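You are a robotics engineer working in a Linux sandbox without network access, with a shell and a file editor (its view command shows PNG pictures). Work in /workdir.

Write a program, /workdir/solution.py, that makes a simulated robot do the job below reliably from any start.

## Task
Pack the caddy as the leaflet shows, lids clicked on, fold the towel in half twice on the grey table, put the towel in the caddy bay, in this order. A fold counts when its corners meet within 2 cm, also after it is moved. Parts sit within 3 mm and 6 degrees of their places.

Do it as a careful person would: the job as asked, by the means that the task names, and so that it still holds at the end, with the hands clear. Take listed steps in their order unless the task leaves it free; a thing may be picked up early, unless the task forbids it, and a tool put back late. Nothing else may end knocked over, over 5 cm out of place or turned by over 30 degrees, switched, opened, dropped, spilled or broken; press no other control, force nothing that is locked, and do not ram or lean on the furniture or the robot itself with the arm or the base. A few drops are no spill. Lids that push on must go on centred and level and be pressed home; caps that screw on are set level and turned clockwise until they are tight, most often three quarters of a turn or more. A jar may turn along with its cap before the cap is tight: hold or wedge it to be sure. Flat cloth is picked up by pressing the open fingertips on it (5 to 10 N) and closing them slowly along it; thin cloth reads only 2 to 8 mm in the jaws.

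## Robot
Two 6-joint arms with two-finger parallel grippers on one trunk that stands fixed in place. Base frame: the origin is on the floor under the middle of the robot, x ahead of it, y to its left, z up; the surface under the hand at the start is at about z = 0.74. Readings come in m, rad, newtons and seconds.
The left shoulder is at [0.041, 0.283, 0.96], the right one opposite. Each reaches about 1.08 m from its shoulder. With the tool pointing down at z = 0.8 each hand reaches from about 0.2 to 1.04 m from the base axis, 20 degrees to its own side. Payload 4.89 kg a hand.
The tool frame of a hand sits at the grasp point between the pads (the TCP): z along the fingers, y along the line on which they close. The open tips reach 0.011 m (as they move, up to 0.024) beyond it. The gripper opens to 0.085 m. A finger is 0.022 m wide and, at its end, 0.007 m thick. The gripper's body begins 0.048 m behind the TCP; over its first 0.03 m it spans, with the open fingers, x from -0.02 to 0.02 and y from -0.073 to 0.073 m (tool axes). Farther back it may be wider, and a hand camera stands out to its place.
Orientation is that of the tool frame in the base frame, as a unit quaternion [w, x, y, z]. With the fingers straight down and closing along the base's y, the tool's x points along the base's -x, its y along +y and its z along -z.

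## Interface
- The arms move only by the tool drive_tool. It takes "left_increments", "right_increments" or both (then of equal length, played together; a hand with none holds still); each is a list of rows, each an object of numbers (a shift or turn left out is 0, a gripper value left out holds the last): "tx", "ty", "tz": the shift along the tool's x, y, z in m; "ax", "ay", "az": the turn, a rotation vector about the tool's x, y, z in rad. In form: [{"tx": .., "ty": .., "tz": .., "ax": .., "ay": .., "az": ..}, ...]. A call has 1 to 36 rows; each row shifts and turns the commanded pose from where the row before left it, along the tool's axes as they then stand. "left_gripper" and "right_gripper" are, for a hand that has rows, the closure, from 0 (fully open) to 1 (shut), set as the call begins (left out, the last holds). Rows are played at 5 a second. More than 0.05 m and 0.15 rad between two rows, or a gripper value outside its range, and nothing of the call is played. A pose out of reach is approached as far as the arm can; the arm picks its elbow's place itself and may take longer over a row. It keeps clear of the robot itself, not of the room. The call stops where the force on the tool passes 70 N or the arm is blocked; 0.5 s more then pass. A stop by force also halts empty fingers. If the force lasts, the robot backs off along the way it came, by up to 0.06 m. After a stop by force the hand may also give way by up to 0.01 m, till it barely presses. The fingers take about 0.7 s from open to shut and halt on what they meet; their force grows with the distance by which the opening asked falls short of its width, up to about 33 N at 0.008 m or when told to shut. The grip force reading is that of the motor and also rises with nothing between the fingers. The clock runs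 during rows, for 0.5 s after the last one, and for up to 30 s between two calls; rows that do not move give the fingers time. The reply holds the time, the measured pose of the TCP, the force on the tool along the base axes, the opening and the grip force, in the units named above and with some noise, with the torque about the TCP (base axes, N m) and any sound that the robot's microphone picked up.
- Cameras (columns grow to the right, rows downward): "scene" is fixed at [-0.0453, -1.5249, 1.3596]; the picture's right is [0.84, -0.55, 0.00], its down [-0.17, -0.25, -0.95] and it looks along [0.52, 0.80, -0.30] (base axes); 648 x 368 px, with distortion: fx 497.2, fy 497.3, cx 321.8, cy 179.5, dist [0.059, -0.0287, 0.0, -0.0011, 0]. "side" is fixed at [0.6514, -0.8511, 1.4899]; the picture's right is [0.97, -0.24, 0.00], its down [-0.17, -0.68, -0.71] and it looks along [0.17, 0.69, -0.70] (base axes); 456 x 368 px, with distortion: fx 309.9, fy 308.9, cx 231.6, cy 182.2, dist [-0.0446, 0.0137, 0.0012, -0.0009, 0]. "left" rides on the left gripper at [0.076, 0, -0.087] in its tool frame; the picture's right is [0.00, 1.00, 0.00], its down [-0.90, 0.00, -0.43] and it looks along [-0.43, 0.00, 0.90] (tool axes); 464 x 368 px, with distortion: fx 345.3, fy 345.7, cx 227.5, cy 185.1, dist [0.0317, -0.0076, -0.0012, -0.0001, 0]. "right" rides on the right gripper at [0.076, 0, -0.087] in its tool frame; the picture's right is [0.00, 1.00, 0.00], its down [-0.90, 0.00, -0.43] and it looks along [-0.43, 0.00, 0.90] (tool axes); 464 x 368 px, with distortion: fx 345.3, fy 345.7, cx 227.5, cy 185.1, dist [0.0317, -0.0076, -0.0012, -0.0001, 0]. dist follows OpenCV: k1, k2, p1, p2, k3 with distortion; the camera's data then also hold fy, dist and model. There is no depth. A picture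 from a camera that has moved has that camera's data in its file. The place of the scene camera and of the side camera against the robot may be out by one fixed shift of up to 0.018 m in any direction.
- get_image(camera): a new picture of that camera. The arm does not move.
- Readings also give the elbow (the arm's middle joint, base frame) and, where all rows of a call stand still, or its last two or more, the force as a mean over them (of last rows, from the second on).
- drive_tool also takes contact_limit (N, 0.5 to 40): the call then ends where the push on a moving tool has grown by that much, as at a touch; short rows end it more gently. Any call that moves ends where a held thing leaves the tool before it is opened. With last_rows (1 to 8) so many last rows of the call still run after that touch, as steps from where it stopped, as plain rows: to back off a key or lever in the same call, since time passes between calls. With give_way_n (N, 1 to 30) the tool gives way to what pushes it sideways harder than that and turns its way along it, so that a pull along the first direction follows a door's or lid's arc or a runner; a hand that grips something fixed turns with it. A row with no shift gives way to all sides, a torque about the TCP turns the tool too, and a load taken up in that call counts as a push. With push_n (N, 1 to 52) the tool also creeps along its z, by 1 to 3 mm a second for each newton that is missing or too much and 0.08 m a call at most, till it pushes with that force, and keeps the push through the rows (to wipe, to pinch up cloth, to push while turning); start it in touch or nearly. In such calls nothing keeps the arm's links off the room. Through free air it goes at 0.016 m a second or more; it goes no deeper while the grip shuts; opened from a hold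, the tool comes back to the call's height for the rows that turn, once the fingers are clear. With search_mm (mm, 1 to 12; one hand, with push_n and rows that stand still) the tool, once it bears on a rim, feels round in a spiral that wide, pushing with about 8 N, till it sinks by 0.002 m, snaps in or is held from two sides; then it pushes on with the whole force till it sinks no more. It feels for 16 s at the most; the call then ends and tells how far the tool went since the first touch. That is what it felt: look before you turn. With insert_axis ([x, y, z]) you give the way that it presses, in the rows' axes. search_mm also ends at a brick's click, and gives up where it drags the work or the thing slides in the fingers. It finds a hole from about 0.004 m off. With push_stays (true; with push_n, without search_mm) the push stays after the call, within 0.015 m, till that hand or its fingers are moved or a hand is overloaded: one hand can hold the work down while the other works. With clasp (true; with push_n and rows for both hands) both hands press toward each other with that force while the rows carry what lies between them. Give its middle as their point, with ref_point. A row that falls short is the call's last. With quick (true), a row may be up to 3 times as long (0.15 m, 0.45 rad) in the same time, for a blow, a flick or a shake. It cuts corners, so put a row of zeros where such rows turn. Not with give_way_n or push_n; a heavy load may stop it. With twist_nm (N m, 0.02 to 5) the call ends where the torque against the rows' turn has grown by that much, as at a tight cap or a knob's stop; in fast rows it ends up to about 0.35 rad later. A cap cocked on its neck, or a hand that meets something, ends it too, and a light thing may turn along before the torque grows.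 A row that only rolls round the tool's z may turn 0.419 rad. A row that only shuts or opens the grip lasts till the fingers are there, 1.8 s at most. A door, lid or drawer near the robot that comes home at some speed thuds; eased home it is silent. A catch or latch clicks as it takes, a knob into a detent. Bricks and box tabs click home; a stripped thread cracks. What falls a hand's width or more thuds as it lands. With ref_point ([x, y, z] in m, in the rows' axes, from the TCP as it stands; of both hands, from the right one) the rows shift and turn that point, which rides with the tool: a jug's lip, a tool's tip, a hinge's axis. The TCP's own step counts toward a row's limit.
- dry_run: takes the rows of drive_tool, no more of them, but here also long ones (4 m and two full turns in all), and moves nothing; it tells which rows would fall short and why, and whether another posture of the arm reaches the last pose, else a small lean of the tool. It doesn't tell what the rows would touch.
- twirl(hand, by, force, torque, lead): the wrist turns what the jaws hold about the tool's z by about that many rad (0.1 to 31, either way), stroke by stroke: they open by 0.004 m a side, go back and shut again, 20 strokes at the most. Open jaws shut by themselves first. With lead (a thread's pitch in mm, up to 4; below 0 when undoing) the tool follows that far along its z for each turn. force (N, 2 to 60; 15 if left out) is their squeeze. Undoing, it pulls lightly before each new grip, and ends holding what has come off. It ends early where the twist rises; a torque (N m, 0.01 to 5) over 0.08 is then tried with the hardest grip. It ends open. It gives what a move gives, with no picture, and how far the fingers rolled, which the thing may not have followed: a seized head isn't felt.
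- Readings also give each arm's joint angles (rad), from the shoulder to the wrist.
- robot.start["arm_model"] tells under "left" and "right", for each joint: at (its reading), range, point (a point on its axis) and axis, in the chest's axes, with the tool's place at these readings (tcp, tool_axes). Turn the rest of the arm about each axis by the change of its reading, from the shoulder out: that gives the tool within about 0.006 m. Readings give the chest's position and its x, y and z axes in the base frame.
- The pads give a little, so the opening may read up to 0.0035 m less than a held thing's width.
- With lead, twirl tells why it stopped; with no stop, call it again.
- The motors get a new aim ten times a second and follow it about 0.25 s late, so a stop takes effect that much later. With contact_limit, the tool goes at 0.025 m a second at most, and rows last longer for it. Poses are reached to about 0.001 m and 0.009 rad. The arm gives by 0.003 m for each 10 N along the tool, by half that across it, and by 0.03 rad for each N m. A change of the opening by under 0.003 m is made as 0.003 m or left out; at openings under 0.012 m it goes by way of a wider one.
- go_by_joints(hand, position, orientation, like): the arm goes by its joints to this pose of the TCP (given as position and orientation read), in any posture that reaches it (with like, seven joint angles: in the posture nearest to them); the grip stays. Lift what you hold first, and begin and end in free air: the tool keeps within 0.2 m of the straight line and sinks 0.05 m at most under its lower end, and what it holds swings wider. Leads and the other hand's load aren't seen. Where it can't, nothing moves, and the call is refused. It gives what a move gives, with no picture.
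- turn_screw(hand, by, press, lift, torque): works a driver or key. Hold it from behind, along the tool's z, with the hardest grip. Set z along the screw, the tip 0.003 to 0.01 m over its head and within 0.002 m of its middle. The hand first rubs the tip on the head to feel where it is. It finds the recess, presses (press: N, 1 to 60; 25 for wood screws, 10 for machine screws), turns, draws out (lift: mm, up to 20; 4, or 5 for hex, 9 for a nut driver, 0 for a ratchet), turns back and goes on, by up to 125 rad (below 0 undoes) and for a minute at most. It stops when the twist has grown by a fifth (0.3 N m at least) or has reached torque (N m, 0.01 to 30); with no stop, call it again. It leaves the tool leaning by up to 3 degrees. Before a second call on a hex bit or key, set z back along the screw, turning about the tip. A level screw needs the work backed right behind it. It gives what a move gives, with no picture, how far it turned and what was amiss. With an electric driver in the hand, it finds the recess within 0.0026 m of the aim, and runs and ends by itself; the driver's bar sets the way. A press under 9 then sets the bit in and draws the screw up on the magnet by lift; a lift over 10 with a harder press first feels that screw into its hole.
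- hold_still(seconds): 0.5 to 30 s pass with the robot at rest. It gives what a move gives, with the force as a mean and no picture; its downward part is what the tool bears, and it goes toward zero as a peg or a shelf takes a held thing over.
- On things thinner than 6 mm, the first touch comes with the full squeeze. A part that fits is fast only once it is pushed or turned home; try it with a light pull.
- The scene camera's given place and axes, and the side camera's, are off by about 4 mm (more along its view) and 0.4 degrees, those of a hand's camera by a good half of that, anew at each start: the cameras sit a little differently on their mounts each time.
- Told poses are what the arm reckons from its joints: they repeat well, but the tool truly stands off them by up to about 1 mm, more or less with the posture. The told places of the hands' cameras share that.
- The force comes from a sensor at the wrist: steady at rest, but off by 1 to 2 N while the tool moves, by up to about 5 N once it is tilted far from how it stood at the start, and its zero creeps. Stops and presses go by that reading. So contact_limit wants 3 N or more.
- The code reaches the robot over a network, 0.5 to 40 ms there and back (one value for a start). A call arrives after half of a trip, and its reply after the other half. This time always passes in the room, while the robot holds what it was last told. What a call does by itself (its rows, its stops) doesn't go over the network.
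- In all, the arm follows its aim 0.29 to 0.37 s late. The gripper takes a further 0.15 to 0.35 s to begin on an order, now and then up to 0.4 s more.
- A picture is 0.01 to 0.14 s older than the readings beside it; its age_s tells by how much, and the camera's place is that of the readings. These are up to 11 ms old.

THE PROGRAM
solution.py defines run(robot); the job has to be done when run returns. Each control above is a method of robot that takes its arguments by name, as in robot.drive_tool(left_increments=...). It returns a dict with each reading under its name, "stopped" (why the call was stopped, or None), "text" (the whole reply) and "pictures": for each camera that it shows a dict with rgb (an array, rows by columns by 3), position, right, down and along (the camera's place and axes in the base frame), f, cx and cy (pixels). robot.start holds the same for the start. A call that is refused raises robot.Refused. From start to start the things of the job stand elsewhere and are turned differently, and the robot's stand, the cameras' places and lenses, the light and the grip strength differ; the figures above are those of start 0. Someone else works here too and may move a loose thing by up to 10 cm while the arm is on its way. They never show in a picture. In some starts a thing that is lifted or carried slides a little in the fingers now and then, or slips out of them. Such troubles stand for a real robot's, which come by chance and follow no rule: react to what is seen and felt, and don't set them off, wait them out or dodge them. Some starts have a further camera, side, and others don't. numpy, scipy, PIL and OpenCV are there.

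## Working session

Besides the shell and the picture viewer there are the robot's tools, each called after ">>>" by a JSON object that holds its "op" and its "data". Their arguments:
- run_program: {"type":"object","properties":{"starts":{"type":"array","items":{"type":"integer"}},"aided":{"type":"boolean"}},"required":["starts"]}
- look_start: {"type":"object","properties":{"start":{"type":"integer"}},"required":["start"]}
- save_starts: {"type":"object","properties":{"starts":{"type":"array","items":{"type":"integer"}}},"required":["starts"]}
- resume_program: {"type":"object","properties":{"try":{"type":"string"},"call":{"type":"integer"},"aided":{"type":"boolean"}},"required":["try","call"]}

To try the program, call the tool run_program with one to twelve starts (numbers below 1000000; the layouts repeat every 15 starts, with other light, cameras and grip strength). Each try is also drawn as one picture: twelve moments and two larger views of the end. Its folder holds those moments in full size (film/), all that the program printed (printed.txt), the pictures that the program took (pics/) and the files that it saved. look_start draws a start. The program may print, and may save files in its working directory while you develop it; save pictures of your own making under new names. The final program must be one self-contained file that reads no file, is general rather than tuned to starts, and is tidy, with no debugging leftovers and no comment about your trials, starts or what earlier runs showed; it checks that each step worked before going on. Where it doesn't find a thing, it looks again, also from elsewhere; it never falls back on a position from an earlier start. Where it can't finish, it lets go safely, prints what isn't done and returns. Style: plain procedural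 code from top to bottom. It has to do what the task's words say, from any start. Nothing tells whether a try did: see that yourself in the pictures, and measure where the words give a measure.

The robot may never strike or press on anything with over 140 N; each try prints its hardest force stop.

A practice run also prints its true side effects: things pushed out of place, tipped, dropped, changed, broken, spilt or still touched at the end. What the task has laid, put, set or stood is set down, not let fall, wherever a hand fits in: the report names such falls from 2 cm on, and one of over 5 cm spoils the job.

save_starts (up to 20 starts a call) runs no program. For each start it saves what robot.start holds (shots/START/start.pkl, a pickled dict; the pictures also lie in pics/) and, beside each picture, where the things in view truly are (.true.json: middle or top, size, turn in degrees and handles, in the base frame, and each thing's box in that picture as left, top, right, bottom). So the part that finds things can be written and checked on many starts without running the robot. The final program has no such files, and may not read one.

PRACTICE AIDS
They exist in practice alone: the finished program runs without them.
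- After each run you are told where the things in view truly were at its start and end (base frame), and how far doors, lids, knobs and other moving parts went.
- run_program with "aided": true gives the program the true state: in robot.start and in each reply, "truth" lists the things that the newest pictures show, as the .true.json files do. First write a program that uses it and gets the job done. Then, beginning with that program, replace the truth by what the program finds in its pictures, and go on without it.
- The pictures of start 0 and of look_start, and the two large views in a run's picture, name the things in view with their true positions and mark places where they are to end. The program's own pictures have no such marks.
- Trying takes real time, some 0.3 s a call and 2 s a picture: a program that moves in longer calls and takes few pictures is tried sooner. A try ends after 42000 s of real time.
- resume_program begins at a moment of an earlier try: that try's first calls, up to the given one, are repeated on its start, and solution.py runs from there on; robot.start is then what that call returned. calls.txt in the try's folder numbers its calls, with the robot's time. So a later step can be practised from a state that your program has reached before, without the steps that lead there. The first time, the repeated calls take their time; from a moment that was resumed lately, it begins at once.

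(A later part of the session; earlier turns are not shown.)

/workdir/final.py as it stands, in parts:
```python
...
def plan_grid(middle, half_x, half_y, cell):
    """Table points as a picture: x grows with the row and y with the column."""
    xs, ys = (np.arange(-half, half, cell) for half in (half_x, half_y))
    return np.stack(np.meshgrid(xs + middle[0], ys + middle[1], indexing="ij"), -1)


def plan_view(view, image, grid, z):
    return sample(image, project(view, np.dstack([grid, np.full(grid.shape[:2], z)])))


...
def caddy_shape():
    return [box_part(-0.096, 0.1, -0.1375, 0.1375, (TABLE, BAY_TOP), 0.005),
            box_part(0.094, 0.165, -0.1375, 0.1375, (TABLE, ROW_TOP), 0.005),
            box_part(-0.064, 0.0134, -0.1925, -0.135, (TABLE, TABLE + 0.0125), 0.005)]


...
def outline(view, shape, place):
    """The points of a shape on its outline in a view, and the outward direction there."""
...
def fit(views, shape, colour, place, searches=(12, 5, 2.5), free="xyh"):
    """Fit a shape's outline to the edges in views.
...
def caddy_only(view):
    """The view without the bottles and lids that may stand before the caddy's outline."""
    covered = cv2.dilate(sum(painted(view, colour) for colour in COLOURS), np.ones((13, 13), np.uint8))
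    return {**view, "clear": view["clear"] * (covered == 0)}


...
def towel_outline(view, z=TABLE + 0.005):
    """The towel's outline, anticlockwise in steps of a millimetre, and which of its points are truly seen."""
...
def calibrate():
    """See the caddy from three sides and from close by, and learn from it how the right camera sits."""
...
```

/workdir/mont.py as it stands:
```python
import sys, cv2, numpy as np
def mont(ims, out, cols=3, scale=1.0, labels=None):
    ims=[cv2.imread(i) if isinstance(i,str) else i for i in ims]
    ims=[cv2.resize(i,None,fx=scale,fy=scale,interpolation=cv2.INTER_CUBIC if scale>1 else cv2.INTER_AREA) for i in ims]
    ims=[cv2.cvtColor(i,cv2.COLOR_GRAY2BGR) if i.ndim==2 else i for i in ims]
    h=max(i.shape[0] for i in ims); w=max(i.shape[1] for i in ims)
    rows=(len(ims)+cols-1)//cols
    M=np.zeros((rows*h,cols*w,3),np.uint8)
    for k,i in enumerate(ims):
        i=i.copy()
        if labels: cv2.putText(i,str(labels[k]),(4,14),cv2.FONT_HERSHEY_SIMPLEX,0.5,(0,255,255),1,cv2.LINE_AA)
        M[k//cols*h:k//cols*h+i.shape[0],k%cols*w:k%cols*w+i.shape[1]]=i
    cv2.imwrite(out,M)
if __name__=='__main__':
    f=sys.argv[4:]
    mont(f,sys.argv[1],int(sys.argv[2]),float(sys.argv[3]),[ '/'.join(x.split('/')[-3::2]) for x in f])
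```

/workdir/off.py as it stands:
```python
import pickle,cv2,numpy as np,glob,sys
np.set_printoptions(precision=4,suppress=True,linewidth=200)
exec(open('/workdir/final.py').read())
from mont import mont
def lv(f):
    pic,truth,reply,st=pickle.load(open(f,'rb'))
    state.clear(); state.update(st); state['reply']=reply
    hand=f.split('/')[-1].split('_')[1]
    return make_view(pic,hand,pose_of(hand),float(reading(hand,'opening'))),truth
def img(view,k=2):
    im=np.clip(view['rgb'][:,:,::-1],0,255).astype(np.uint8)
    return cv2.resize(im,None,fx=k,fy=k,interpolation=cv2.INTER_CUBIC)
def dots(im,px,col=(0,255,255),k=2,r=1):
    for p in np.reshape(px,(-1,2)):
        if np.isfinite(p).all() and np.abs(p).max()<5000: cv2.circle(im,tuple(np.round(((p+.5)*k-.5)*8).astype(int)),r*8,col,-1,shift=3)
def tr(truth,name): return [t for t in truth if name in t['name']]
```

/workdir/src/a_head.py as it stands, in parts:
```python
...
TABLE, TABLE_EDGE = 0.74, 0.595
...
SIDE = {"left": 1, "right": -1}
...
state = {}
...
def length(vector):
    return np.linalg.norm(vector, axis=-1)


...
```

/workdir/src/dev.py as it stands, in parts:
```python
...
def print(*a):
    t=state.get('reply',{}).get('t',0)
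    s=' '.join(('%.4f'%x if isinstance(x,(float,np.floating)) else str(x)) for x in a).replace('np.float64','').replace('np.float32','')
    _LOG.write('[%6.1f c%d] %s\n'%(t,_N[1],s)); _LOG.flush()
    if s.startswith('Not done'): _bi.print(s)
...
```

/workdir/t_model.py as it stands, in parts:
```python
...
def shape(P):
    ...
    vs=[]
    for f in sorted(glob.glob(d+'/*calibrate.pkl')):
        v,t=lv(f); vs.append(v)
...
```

View /workdir/v/a.png

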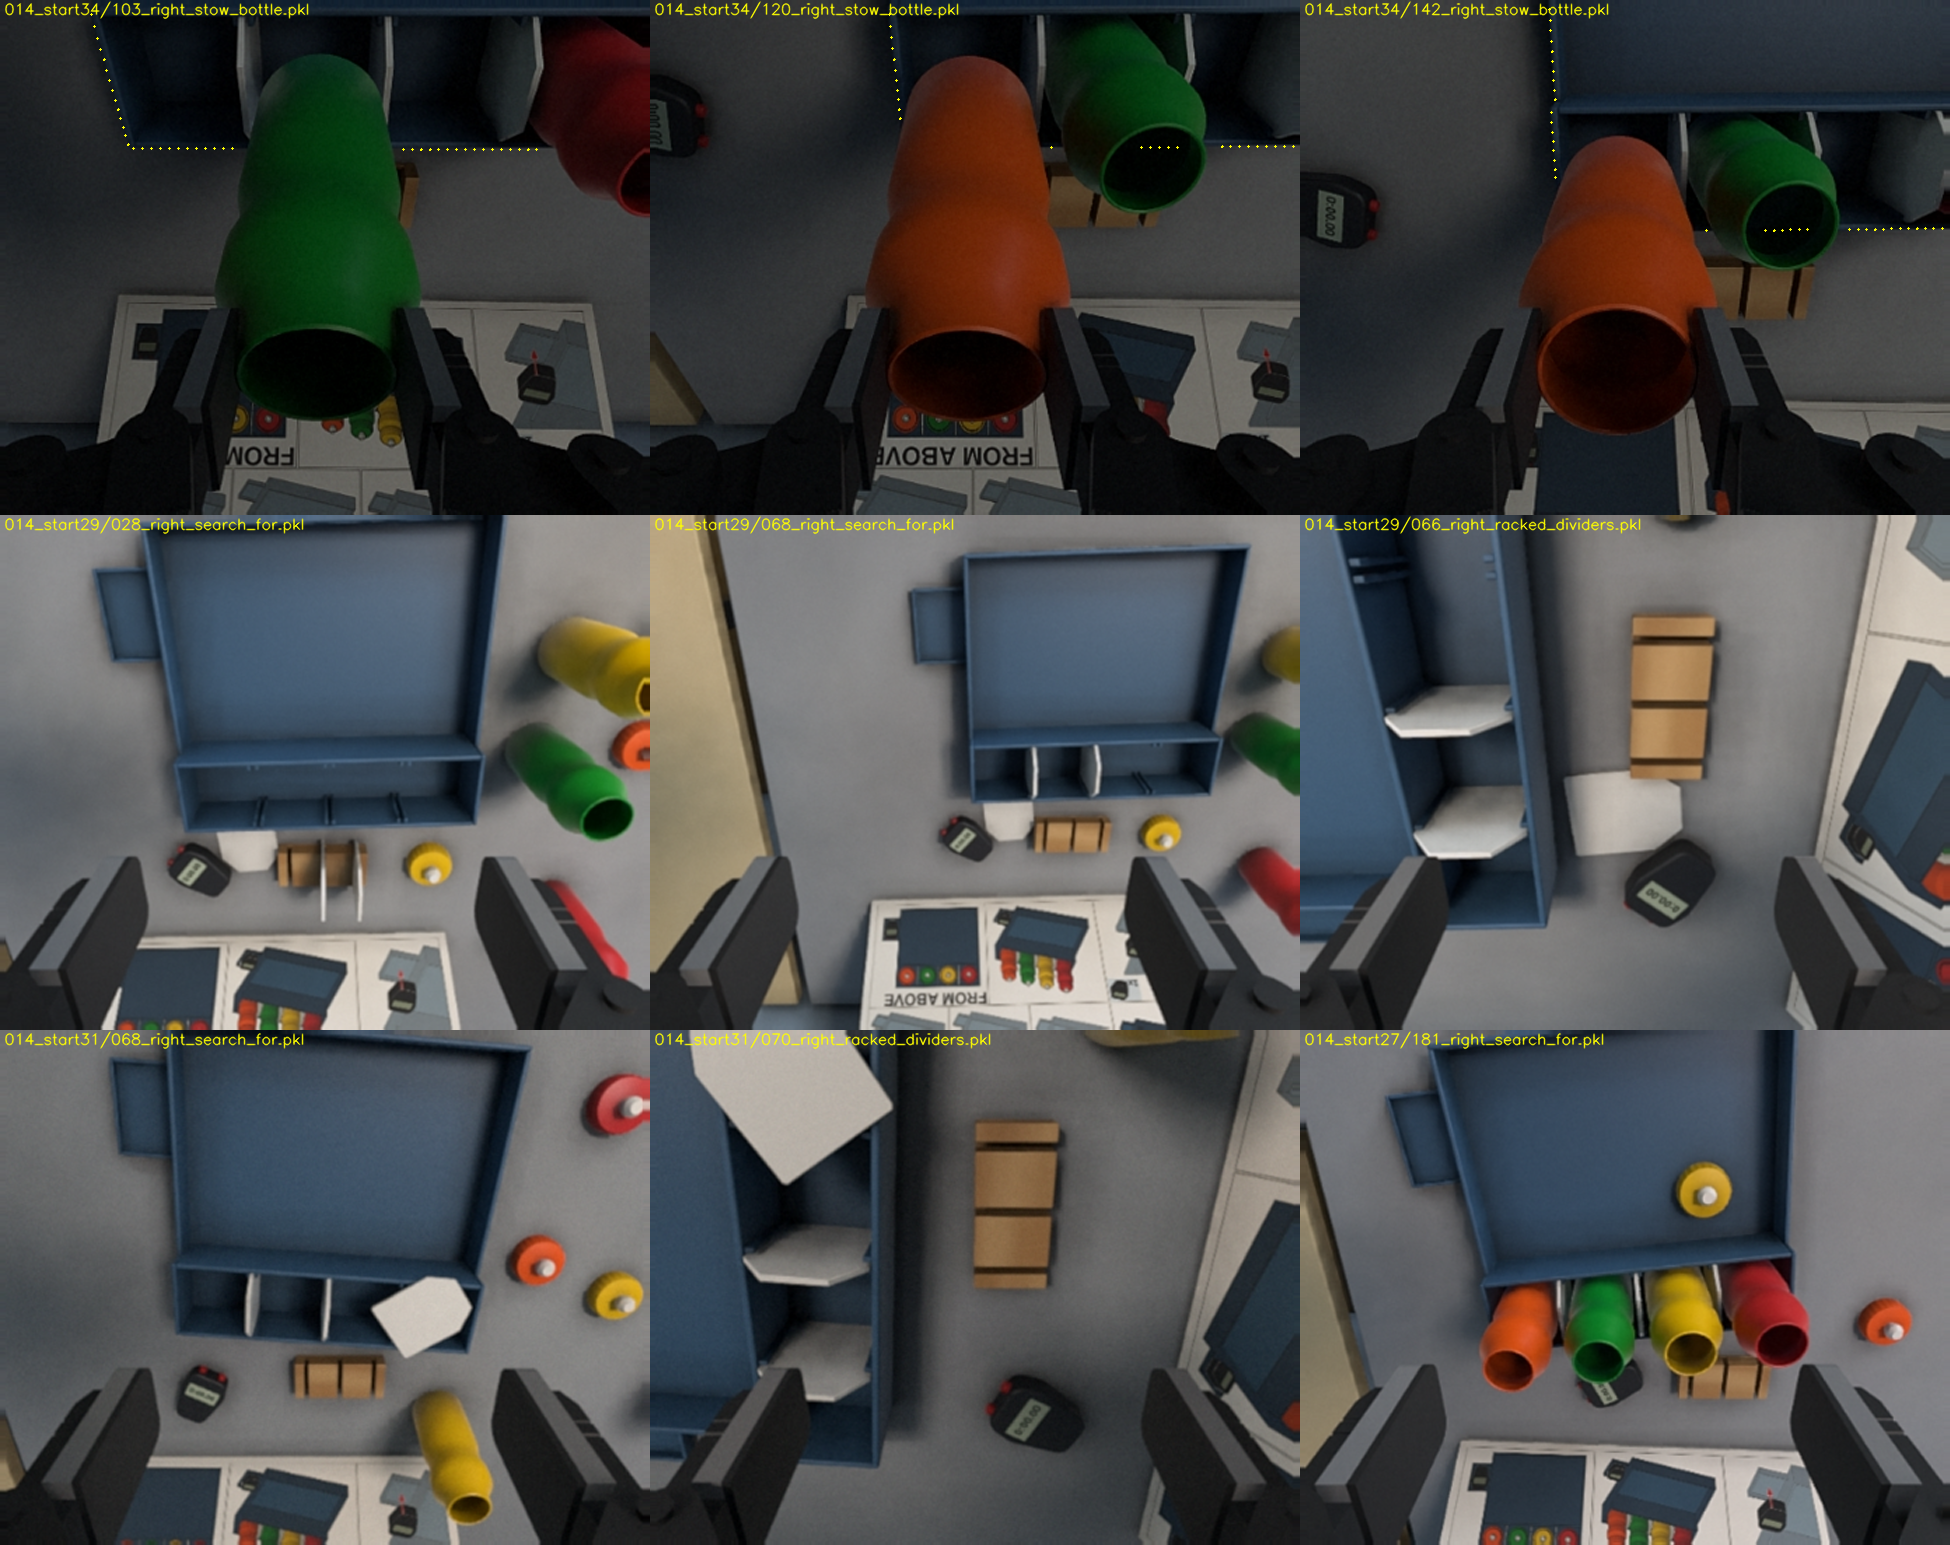

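```bash
cd /workdir && grep -n "truly\|divider" runs/014_start29/printed.txt | head -3; python3 - <<'E'
from off import *
for f in ['runs/014_start29/068_right_search_for.pkl','runs/014_start31/068_right_search_for.pkl']+sorted(glob.glob('runs/009_start7/07*.pkl'))[:1]:
    v,t=lv(f); print(f,state['caddy'],state['rack'])
    for d in tr(t,'divider'): print('  ',{k:d[k] for k in d if k not in('box','name')})
E
grep -h "left the tool" runs/0*/log.txt | grep -v "haul" | sed -E 's/.*! ([^ ]*) .*row ([0-9]+).*/\1 \2/' | sort | uniq -c; ls runs | sed 's/_.*//' | uniq -c | tr '\n' ' '
```

```text
runs/014_start29/068_right_search_for.pkl [ 0.722  -0.3097  0.0306] [ 0.963 -0.304  0.   ]
   {'centre': [0.851, -0.306, 0.782], 'size': [0.003, 0.063, 0.076], 'yaw': -88.0, 'tilt': 0, 'foot_top_z': [0.744, 0.82]}
   {'centre': [0.853, -0.373, 0.782], 'size': [0.003, 0.063, 0.076], 'yaw': -88.0, 'tilt': 0, 'foot_top_z': [0.744, 0.82]}
   {'centre': [0.94, -0.392, 0.742], 'size': [0.003, 0.063, 0.076], 'yaw': 123.0, 'tilt': 90, 'foot_top_z': [0.74, 0.743]}
runs/014_start31/068_right_search_for.pkl [ 0.73  -0.416 -0.077] [ 0.964 -0.408  0.   ]
   {'centre': [0.86, -0.336, 0.802], 'size': [0.003, 0.063, 0.076], 'yaw': 43.0, 'tilt': 90, 'foot_top_z': [0.8, 0.803]}
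   {'centre': [0.858, -0.426, 0.782], 'size': [0.003, 0.063, 0.076], 'yaw': -94.0, 'tilt': 0, 'foot_top_z': [0.744, 0.82]}
   {'centre': [0.853, -0.493, 0.782], 'size': [0.003, 0.063, 0.076], 'yaw': -95.0, 'tilt': 0, 'foot_top_z': [0.744, 0.82]}
runs/009_start7/072_right_search_for.pkl [ 0.7395 -0.3609 -0.0068] [ 0.961 -0.358  0.   ]
   {'centre': [0.867, -0.298, 0.82], 'size': [0.003, 0.063, 0.076], 'yaw': -91.0, 'tilt': 40, 'foot_top_z': [0.77, 0.869]}
   {'centre': [0.87, -0.361, 0.782], 'size': [0.003, 0.063, 0.076], 'yaw': -90.0, 'tilt': 0, 'foot_top_z': [0.744, 0.82]}
   {'centre': [0.87, -0.429, 0.782], 'size': [0.003, 0.063, 0.076], 'yaw': -90.0, 'tilt': 0, 'foot_top_z': [0.744, 0.82]}
      1 [  37.6 c26] Trying again: a move was stopped: stopped in row 2 (right hand): the held thing left the tool; the commanded pose is now the measured one
      1 [  40.4 c28] Trying again: a move was stopped: stopped in row 2 (right hand): the held thing left the tool; the commanded pose is now the measured one
      1 [  87.0 c50] Trying again: a move was stopped: stopped in row 2 (right hand): the held thing left the tool; the commanded pose is now the measured one
      1 [ 154.8 c94] Trying again: a move was stopped: stopped in row 4 (right hand): the held thing left the tool; the commanded pose is now the measured one
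      1 [ 230.2 c143] Trying again: a move was stopped: stopped in row 4 (right hand): the held thing left the tool; the commanded pose is now the measured one
      1 [ 264.1 c155] Trying again: a move was stopped: stopped in row 2 (right hand): the held thing left the tool; the commanded pose is now the measured one
      1 [ 324.5 c185] Trying again: a move was stopped: stopped in row 7 (right hand): the held thing left the tool; the commanded pose is now the measured one
      1 [ 478.1 c279] spread trouble the towel slipped or caught: stopped in row 4 (left hand): the held thing left the tool; the commanded pose is now the measured one
      1 [ 513.4 c302] Trying again: the towel slipped or caught: stopped in row 8 (left hand): the held thing left the tool; the commanded pose is now the measured one
      1 [ 557.1 c338] Trying again: a move was stopped: stopped in row 7 (right hand): the held thing left the tool; the commanded pose is now the measured one
      1 [ 566.9 c358] Trying again: the towel slipped or caught: stopped in row 8 (right hand): the held thing left the tool; the commanded pose is now the measured one
      1 [ 604.0 c372] spread trouble the towel slipped or caught: stopped in row 6 (left hand): the held thing left the tool; the commanded pose is now the measured one
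      1 [ 632.7 c393] Trying again: the towel slipped or caught: stopped in row 7 (left hand): the held thing left the tool; the commanded pose is now the measured one
      1 [ 643.5 c383] spread trouble the towel slipped or caught: stopped in row 8 (right hand): the held thing left the tool; the commanded pose is now the measured one
      1 [ 665.4 c412] Trying again: the towel slipped or caught: stopped in row 6 (right hand): the held thing left the tool; the commanded pose is now the measured one
      1 [ 688.5 c404] Trying again: the towel slipped or caught: stopped in row 15 (left hand): the held thing left the tool; the commanded pose is now the measured one
      1 [ 689.8 c418] Trying again: the towel slipped or caught: stopped in row 6 (left hand): the held thing left the tool; the commanded pose is now the measured one
      1 [ 694.4 c414] Trying again: the towel slipped or caught: stopped in row 2 (left hand): the held thing left the tool; the commanded pose is now the measured one
      1 [ 711.8 c460] Trying again: the towel slipped or caught: stopped in row 7 (right hand): the held thing left the tool; the commanded pose is now the measured one
      1 [ 742.6 c451] Trying again: the towel slipped or caught: stopped in row 12 (right hand): the held thing left the tool; the commanded pose is now the measured one
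      1 [ 744.9 c469] Trying again: the towel slipped or caught: stopped in row 13 (left hand): the held thing left the tool; the commanded pose is now the measured one
      1 [ 777.2 c488] Trying again: the towel slipped or caught: stopped in row 2 (left hand): the held thing left the tool; the commanded pose is now the measured one
      1 [ 792.8 c488] Trying again: the towel slipped or caught: stopped in row 9 (left hand): the held thing left the tool; the commanded pose is now the measured one
      1 [ 815.7 c503] Trying again: the towel slipped or caught: stopped in row 3 (right hand): the held thing left the tool; the commanded pose is now the measured one
      1 [ 827.0 c523] Trying again: the towel slipped or caught: stopped in row 14 (left hand): the held thing left the tool; the commanded pose is now the measured one
      1 [ 857.8 c560] Trying again: the towel slipped or caught: stopped in row 10 (left hand): the held thing left the tool; the commanded pose is now the measured one
      1 [ 866.1 c558] Trying again: the towel slipped or caught: stopped in row 9 (right hand): the held thing left the tool; the commanded pose is now the measured one
      1 [ 866.8 c547] Trying again: the towel slipped or caught: stopped in row 4 (left hand): the held thing left the tool; the commanded pose is now the measured one
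      3 do_towel 3
      1 feel<press_lid<click_lid 1
      1 move<carry<click_lid 10
      1 move<carry<click_lid 29
      1 move<carry<click_lid 7
      1 move<carry<click_lid 8
      1 move<carry<put_down<fetch 9
      1 move<carry<stow_bottle 25
      1 move<carry<stow_bottle 31
      1 move<carry<stow_bottle 33
      3 move<carry<stow_bottle 5
      1 move<carry<stow_bottle 6
      1 move<carry<stow_bottle 7
      1 move<carry<stow_bottle 9
      4 move<do_towel 3
      1 move<do_towel 6
      1 move<insert_divider 6
      2 move<insert_divider 7
      1 move<pick<fetch<stow_bottle 2
      3 move<pick_divider<insert_divider 2
      3 move<pick_divider<insert_divider 5
     11 move<press_lid<click_lid 1
      2 move<travel<hover_at<stow_bottle 4
      2 move<travel<search_for<hover_at 7
      1 pinch<spread<do_towel 2
      1 wait<pinch<do_towel 2
      2 wait<set_jaws<press_lid<click_lid 1
      1 002       4 003       4 005      12 006      12 007      12 008      12 009       1 010       1 011      12 012       1 013      12 014 
```

```bash
cd /workdir && cat > t_c.py <<'E'
from off import *
def square_corner(points, seen, way):
    offsets = points - points[np.argmax(points @ way)]
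    sides = [seen & (np.abs(offsets[:, k]) < 0.035) & (np.abs(np.abs(offsets[:, 1 - k]) - 0.048) < 0.018) for k in (0, 1)]
    return np.array([np.median(points[side, k]) if side.any() else np.nan for k, side in enumerate(sides)])
ims=[];lab=[]
for s,ns in ((32,(349,350,369,370,377,411)),(34,(359,360,380,381,388,422))):
  for n in ns:
    f=glob.glob(f'runs/014_start{s}/{n}_*.pkl')
    if not f: print(s,n,'none'); continue
    f=f[0]; v,t=lv(f); p,seen=towel_outline(v)
    ways=[(-1,SIDE[v['hand']])] if 'edge' in f else [(-1,1),(-1,-1),(1,1),(1,-1)]
    print(f[9:],[np.round(1000*square_corner(p,seen,w)).tolist() for w in ways],[np.round(1000*(np.array(c)-[0,0,TABLE])).astype(int).tolist() for x in tr(t,'towel') for c in x['own_corners']])
    ims.append(img(v,1)[::-1,::-1]); lab.append(f[9:])
mont(ims,'v/a.png',4,labels=lab)
E
python3 t_c.py
```

```text
start32/349_left_edge_near.pkl [[577.0, 179.0]] [[573, 177, -2], [571, -97, -9], [978, -108, 14], [981, 153, 20]]
start32/350_right_edge_near.pkl [[581.0, -102.0]] [[573, 177, -2], [571, -97, -9], [978, -108, 14], [981, 153, 20]]
start32/369_left_edge_near.pkl [[582.0, 140.0]] [[671, 130, 115], [670, -98, 143], [586, -142, -3], [586, 126, -23]]
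start32/370_right_edge_near.pkl [[579.0, -142.0]] [[671, 130, 115], [670, -98, 143], [586, -142, -3], [586, 126, -23]]
start32/377_right_survey.pkl [[570.0, 137.0], [576.0, -142.0], [777.0, 145.0], [785.0, -138.0]] [[578, 126, 14], [582, -135, 14], [585, -142, -4], [585, 126, -23]]
start32/411_right_survey.pkl [[572.0, -11.0], [576.0, -149.0], [790.0, -3.0], [786.0, -152.0]] [[577, -133, 14], [582, -138, 10], [584, -143, -4], [577, -141, 29]]
34 359 none
start34/360_left_edge_near.pkl [[574.0, 171.0]] [[574, 173, -5], [572, -98, -4], [976, -106, 14], [979, 138, 19]]
start34/380_left_edge_near.pkl [[583.0, 138.0]] [[671, 135, 119], [670, -107, 140], [585, -138, -7], [583, 128, -19]]
start34/381_right_edge_near.pkl [[578.0, -139.0]] [[671, 135, 119], [670, -107, 140], [585, -138, -7], [583, 128, -19]]
start34/388_right_survey.pkl [[571.0, 136.0], [575.0, -147.0], [778.0, 141.0], [783.0, -137.0]] [[577, 126, 5], [581, -142, 12], [585, -138, -8], [582, 129, -20]]
start34/422_right_survey.pkl [[568.0, -15.0], [575.0, -158.0], [794.0, -5.0], [797.0, -144.0]] [[587, -144, 17], [582, -148, 13], [585, -144, -7], [589, -156, 28]]
```

View /workdir/v/a.png

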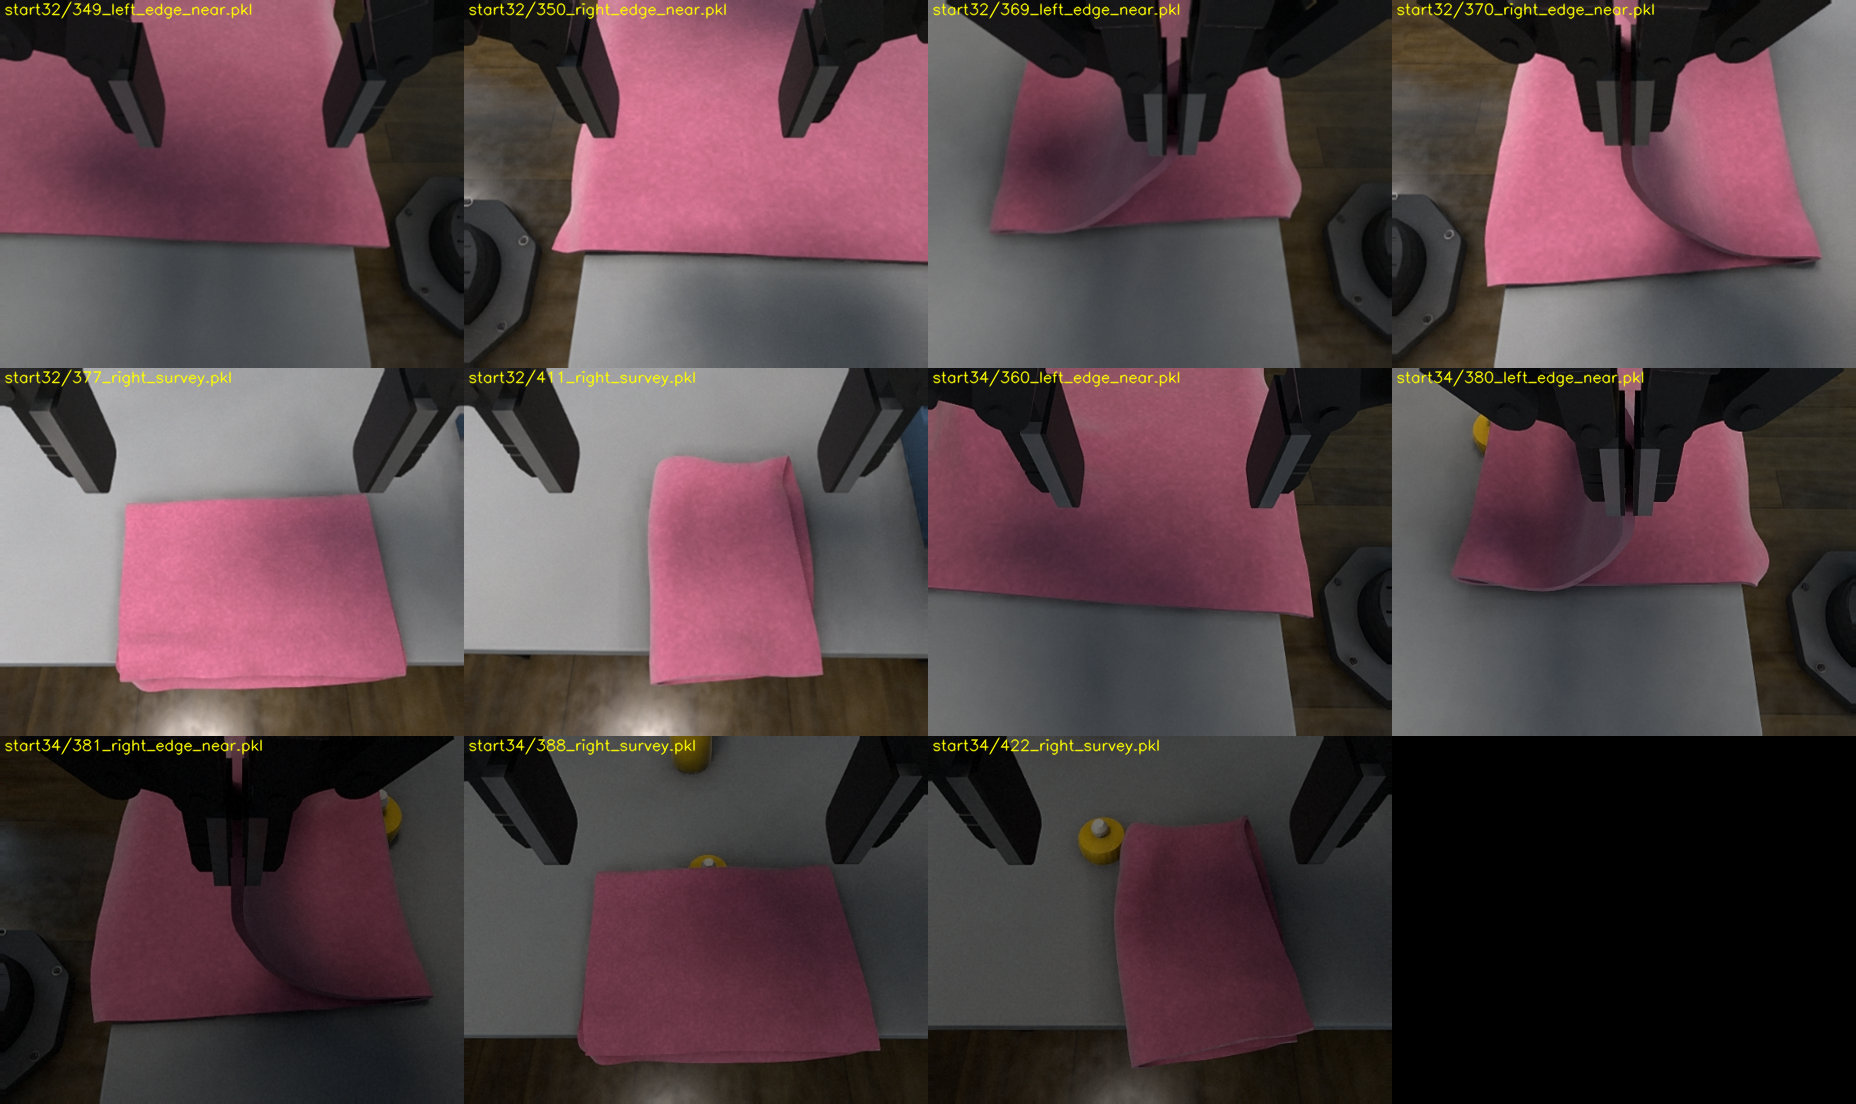

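```bash
cd /workdir && cat > t_c.py <<'E'
from off import *
def find_table_edge(views):
    grid = plan_grid((0.58, state["caddy"][1]), 0.045, 0.2, 0.0005)
    steps = []
    for view in views:
        rgb, clear = (plan_view(view, image, grid, TABLE) for image in (view["rgb"], view["clear"]))
        step = length(np.log((rgb[6:] + 8) / (rgb[:-6] + 8)))
        steps.append(step[:, clear.min(0) > 0.99])
    p=np.median(np.hstack(steps), 1)
    return grid[3 + np.argmax(p), 0, 0], p.max(), np.sort(p)[-25], np.hstack(steps).shape[1]
def edge2(views):
    grid = plan_grid((state["caddy"][0]-0.19, state["caddy"][1]), 0.09, 0.2, 0.0005)
    steps = []
    for view in views:
        rgb, clear = (plan_view(view, image, grid, TABLE) for image in (view["rgb"], view["clear"]))
        steps.append(np.where((clear[6:]*clear[:-6])>0.99,length(rgb[6:]-rgb[:-6])/(rgb[6:].mean(2)+8),0))
    p=np.percentile(np.hstack(steps), 60, axis=1)
    return grid[3 + np.argmax(p), 0, 0], p.max(), np.sort(p)[-25]
for d in sorted(glob.glob('runs/01[24]_start*')):
    fs=sorted(glob.glob(d+'/*calibrate.pkl')); vs=[lv(f)[0] for f in (fs[0],fs[2])]
    lv(sorted(glob.glob(d+'/*racked*.pkl'))[0])
    print(d,np.round(find_table_edge(vs),4),np.round(edge2(vs),4))
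R=[]
for f in sorted(glob.glob('runs/01[24]_start*/*_right_*.pkl')):
    if not any(k in f for k in('insert_divider','stow_bottle','click_lid')): continue
    v,t=lv(f)
    if not state['held']: continue
    o=[]
    for lim in (0,30):
        w=caddy_only(v); w['clear']=w['clear']*(cv2.GaussianBlur(v['grey'],(0,0),3)>=lim)
        o+=[len(outline(w,caddy_shape(),state['caddy'])[0]),round(fit([w],caddy_shape(),'blue',state['caddy'],(8,4,2.5))[2],2)]
    R.append((f[5:],*o))
for r in R:
    if r[2]<0.55 or r[4]<0.55: print(r)
print(len(R),np.mean([r[1]>45 and r[2]>.75 for r in R]),np.mean([r[3]>45 and r[4]>.75 for r in R]))
E
python3 t_c.py
```

```text
runs/012_start12 [   0.595     1.5627    0.1066 1217.    ] [0.5948 1.0111 0.0909]
runs/012_start13 [   0.5955    1.1046    0.0857 1194.    ] [0.6264 1.259  0.2381]
runs/012_start14 [   0.596     1.3342    0.214  1201.    ] [0.5958 0.9215 0.1908]
runs/012_start15 [   0.595     1.2523    0.0742 1212.    ] [0.5947 0.8818 0.1094]
runs/012_start16 [   0.595     1.2054    0.0812 1209.    ] [0.5949 0.8575 0.1164]
runs/012_start17 [   0.595     1.0798    0.0518 1212.    ] [0.5951 0.7937 0.1274]
runs/012_start18 [   0.596     1.5417    0.0558 1200.    ] [0.5962 1.012  0.1777]
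runs/012_start19 [   0.5955    1.5641    0.0659 1201.    ] [0.6299 2.882  0.2087]
runs/012_start20 [   0.594     1.6301    0.0591 1219.    ] [0.6337 2.7616 0.1667]
runs/012_start21 [   0.595     1.348     0.0607 1201.    ] [0.5951 0.9256 0.122 ]
runs/012_start22 [   0.596     1.3923    0.0492 1216.    ] [0.6355 2.637  0.1639]
runs/012_start23 [   0.595     1.3197    0.1255 1204.    ] [0.5951 0.9037 0.1233]
runs/014_start24 [   0.5945    1.3274    0.304  1195.    ] [0.6081 1.719  0.1716]
runs/014_start25 [   0.596     1.4649    0.0776 1212.    ] [0.6256 1.1385 0.1963]
runs/014_start26 [   0.5955    1.4853    0.0878 1198.    ] [0.5952 0.9807 0.2194]
runs/014_start27 [   0.5945    1.2827    0.1146 1201.    ] [0.5942 0.8885 0.0969]
runs/014_start28 [   0.594     1.249     0.0645 1218.    ] [0.6244 1.5427 0.1915]
runs/014_start29 [   0.5945    1.2053    0.2275 1209.    ] [0.5949 0.858  0.2204]
runs/014_start30 [   0.597     1.2468    0.0582 1207.    ] [0.5967 0.8832 0.0923]
runs/014_start31 [   0.596     1.1662    0.078  1206.    ] [0.5959 0.8428 0.1164]
runs/014_start32 [   0.595     1.3269    0.0575 1206.    ] [0.5949 0.9019 0.1135]
runs/014_start33 [   0.595     1.2665    0.0844 1215.    ] [0.5948 0.9006 0.185 ]
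runs/014_start34 [   0.595     1.5511    0.0923 1195.    ] [0.6296 2.8735 0.1922]
runs/014_start35 [   0.595     1.5058    0.0852 1197.    ] [0.6342 2.634  0.2492]
('012_start12/167_right_stow_bottle.pkl', 0, 0.0, 0, 0.0)
('012_start12/214_right_click_lid.pkl', 14, 0.0, 14, 0.0)
('012_start12/300_right_click_lid.pkl', 16, 0.0, 16, 0.0)
('012_start13/157_right_stow_bottle.pkl', 17, 0.0, 16, 0.0)
('012_start13/215_right_click_lid.pkl', 19, 0.0, 19, 0.0)
('012_start14/144_right_stow_bottle.pkl', 6, 0.0, 6, 0.0)
('012_start15/144_right_stow_bottle.pkl', 7, 0.0, 7, 0.0)
('012_start15/202_right_click_lid.pkl', 19, 0.0, 19, 0.0)
('012_start16/172_right_stow_bottle.pkl', 13, 0.0, 11, 0.0)
('012_start16/260_right_click_lid.pkl', 17, 0.0, 17, 0.0)
('012_start17/148_right_stow_bottle.pkl', 12, 0.0, 12, 0.0)
('012_start17/195_right_stow_bottle.pkl', 19, 0.0, 19, 0.0)
('012_start17/315_right_click_lid.pkl', 18, 0.0, 18, 0.0)
('012_start19/123_right_stow_bottle.pkl', 27, 0.0, 23, 0.0)
('012_start19/150_right_stow_bottle.pkl', 43, np.float64(0.33), 38, np.float64(0.45))
('012_start19/195_right_stow_bottle.pkl', 9, 0.0, 9, 0.0)
('012_start19/282_right_click_lid.pkl', 24, 0.0, 24, 0.0)
('012_start20/155_right_stow_bottle.pkl', 2, 0.0, 1, 0.0)
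('012_start20/224_right_click_lid.pkl', 20, 0.0, 20, 0.0)
('012_start21/232_right_click_lid.pkl', 22, 0.0, 21, 0.0)
('012_start22/162_right_stow_bottle.pkl', 9, 0.0, 9, 0.0)
('012_start22/224_right_click_lid.pkl', 19, 0.0, 19, 0.0)
('012_start23/159_right_stow_bottle.pkl', 2, 0.0, 1, 0.0)
('012_start23/199_right_click_lid.pkl', 20, 0.0, 18, np.float64(0.83))
('014_start24/134_right_stow_bottle.pkl', 5, 0.0, 5, 0.0)
('014_start25/131_right_stow_bottle.pkl', 17, np.float64(1.0), 11, 0.0)
('014_start25/297_right_click_lid.pkl', 18, 0.0, 18, 0.0)
('014_start26/124_right_stow_bottle.pkl', 12, 0.0, 12, 0.0)
('014_start26/143_right_stow_bottle.pkl', 7, 0.0, 4, 0.0)
('014_start26/206_right_click_lid.pkl', 20, 0.0, 19, 0.0)
('014_start27/161_right_stow_bottle.pkl', 7, 0.0, 7, 0.0)
('014_start27/220_right_click_lid.pkl', 17, 0.0, 17, 0.0)
('014_start28/215_right_click_lid.pkl', 19, 0.0, 19, 0.0)
('014_start29/130_right_stow_bottle.pkl', 20, 0.0, 20, 0.0)
('014_start29/148_right_stow_bottle.pkl', 7, 0.0, 7, 0.0)
('014_start29/163_right_click_lid.pkl', 21, 0.0, 21, 0.0)
('014_start29/228_right_click_lid.pkl', 16, 0.0, 16, 0.0)
('014_start30/153_right_stow_bottle.pkl', 6, 0.0, 6, 0.0)
('014_start30/185_right_click_lid.pkl', 15, 0.0, 15, 0.0)
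('014_start31/143_right_stow_bottle.pkl', 25, 0.0, 17, 0.0)
('014_start31/257_right_click_lid.pkl', 20, 0.0, 19, 0.0)
('014_start32/121_right_stow_bottle.pkl', 10, 0.0, 10, 0.0)
('014_start32/170_right_click_lid.pkl', 18, 0.0, 17, 0.0)
('014_start33/215_right_click_lid.pkl', 23, 0.0, 20, 0.0)
('014_start34/103_right_stow_bottle.pkl', 42, np.float64(0.9), 16, 0.0)
('014_start34/120_right_stow_bottle.pkl', 26, 0.0, 9, 0.0)
('014_start34/142_right_stow_bottle.pkl', 37, 0.0, 7, 0.0)
('014_start34/164_right_stow_bottle.pkl', 38, 0.0, 12, 0.0)
('014_start34/186_right_stow_bottle.pkl', 39, np.float64(0.37), 8, 0.0)
('014_start34/218_right_click_lid.pkl', 35, np.float64(0.76), 18, 0.0)
('014_start34/245_right_click_lid.pkl', 33, np.float64(0.79), 29, np.float64(0.53))
('014_start34/262_right_click_lid.pkl', 17, 0.0, 0, 0.0)
('014_start35/095_right_stow_bottle.pkl', 32, np.float64(0.53), 32, np.float64(0.53))
('014_start35/111_right_stow_bottle.pkl', 14, np.float64(0.86), 10, 0.0)
('014_start35/144_right_stow_bottle.pkl', 1, 0.0, 1, 0.0)
('014_start35/182_right_click_lid.pkl', 21, 0.0, 21, 0.0)
263 0.38783269961977185 0.3688212927756654
```

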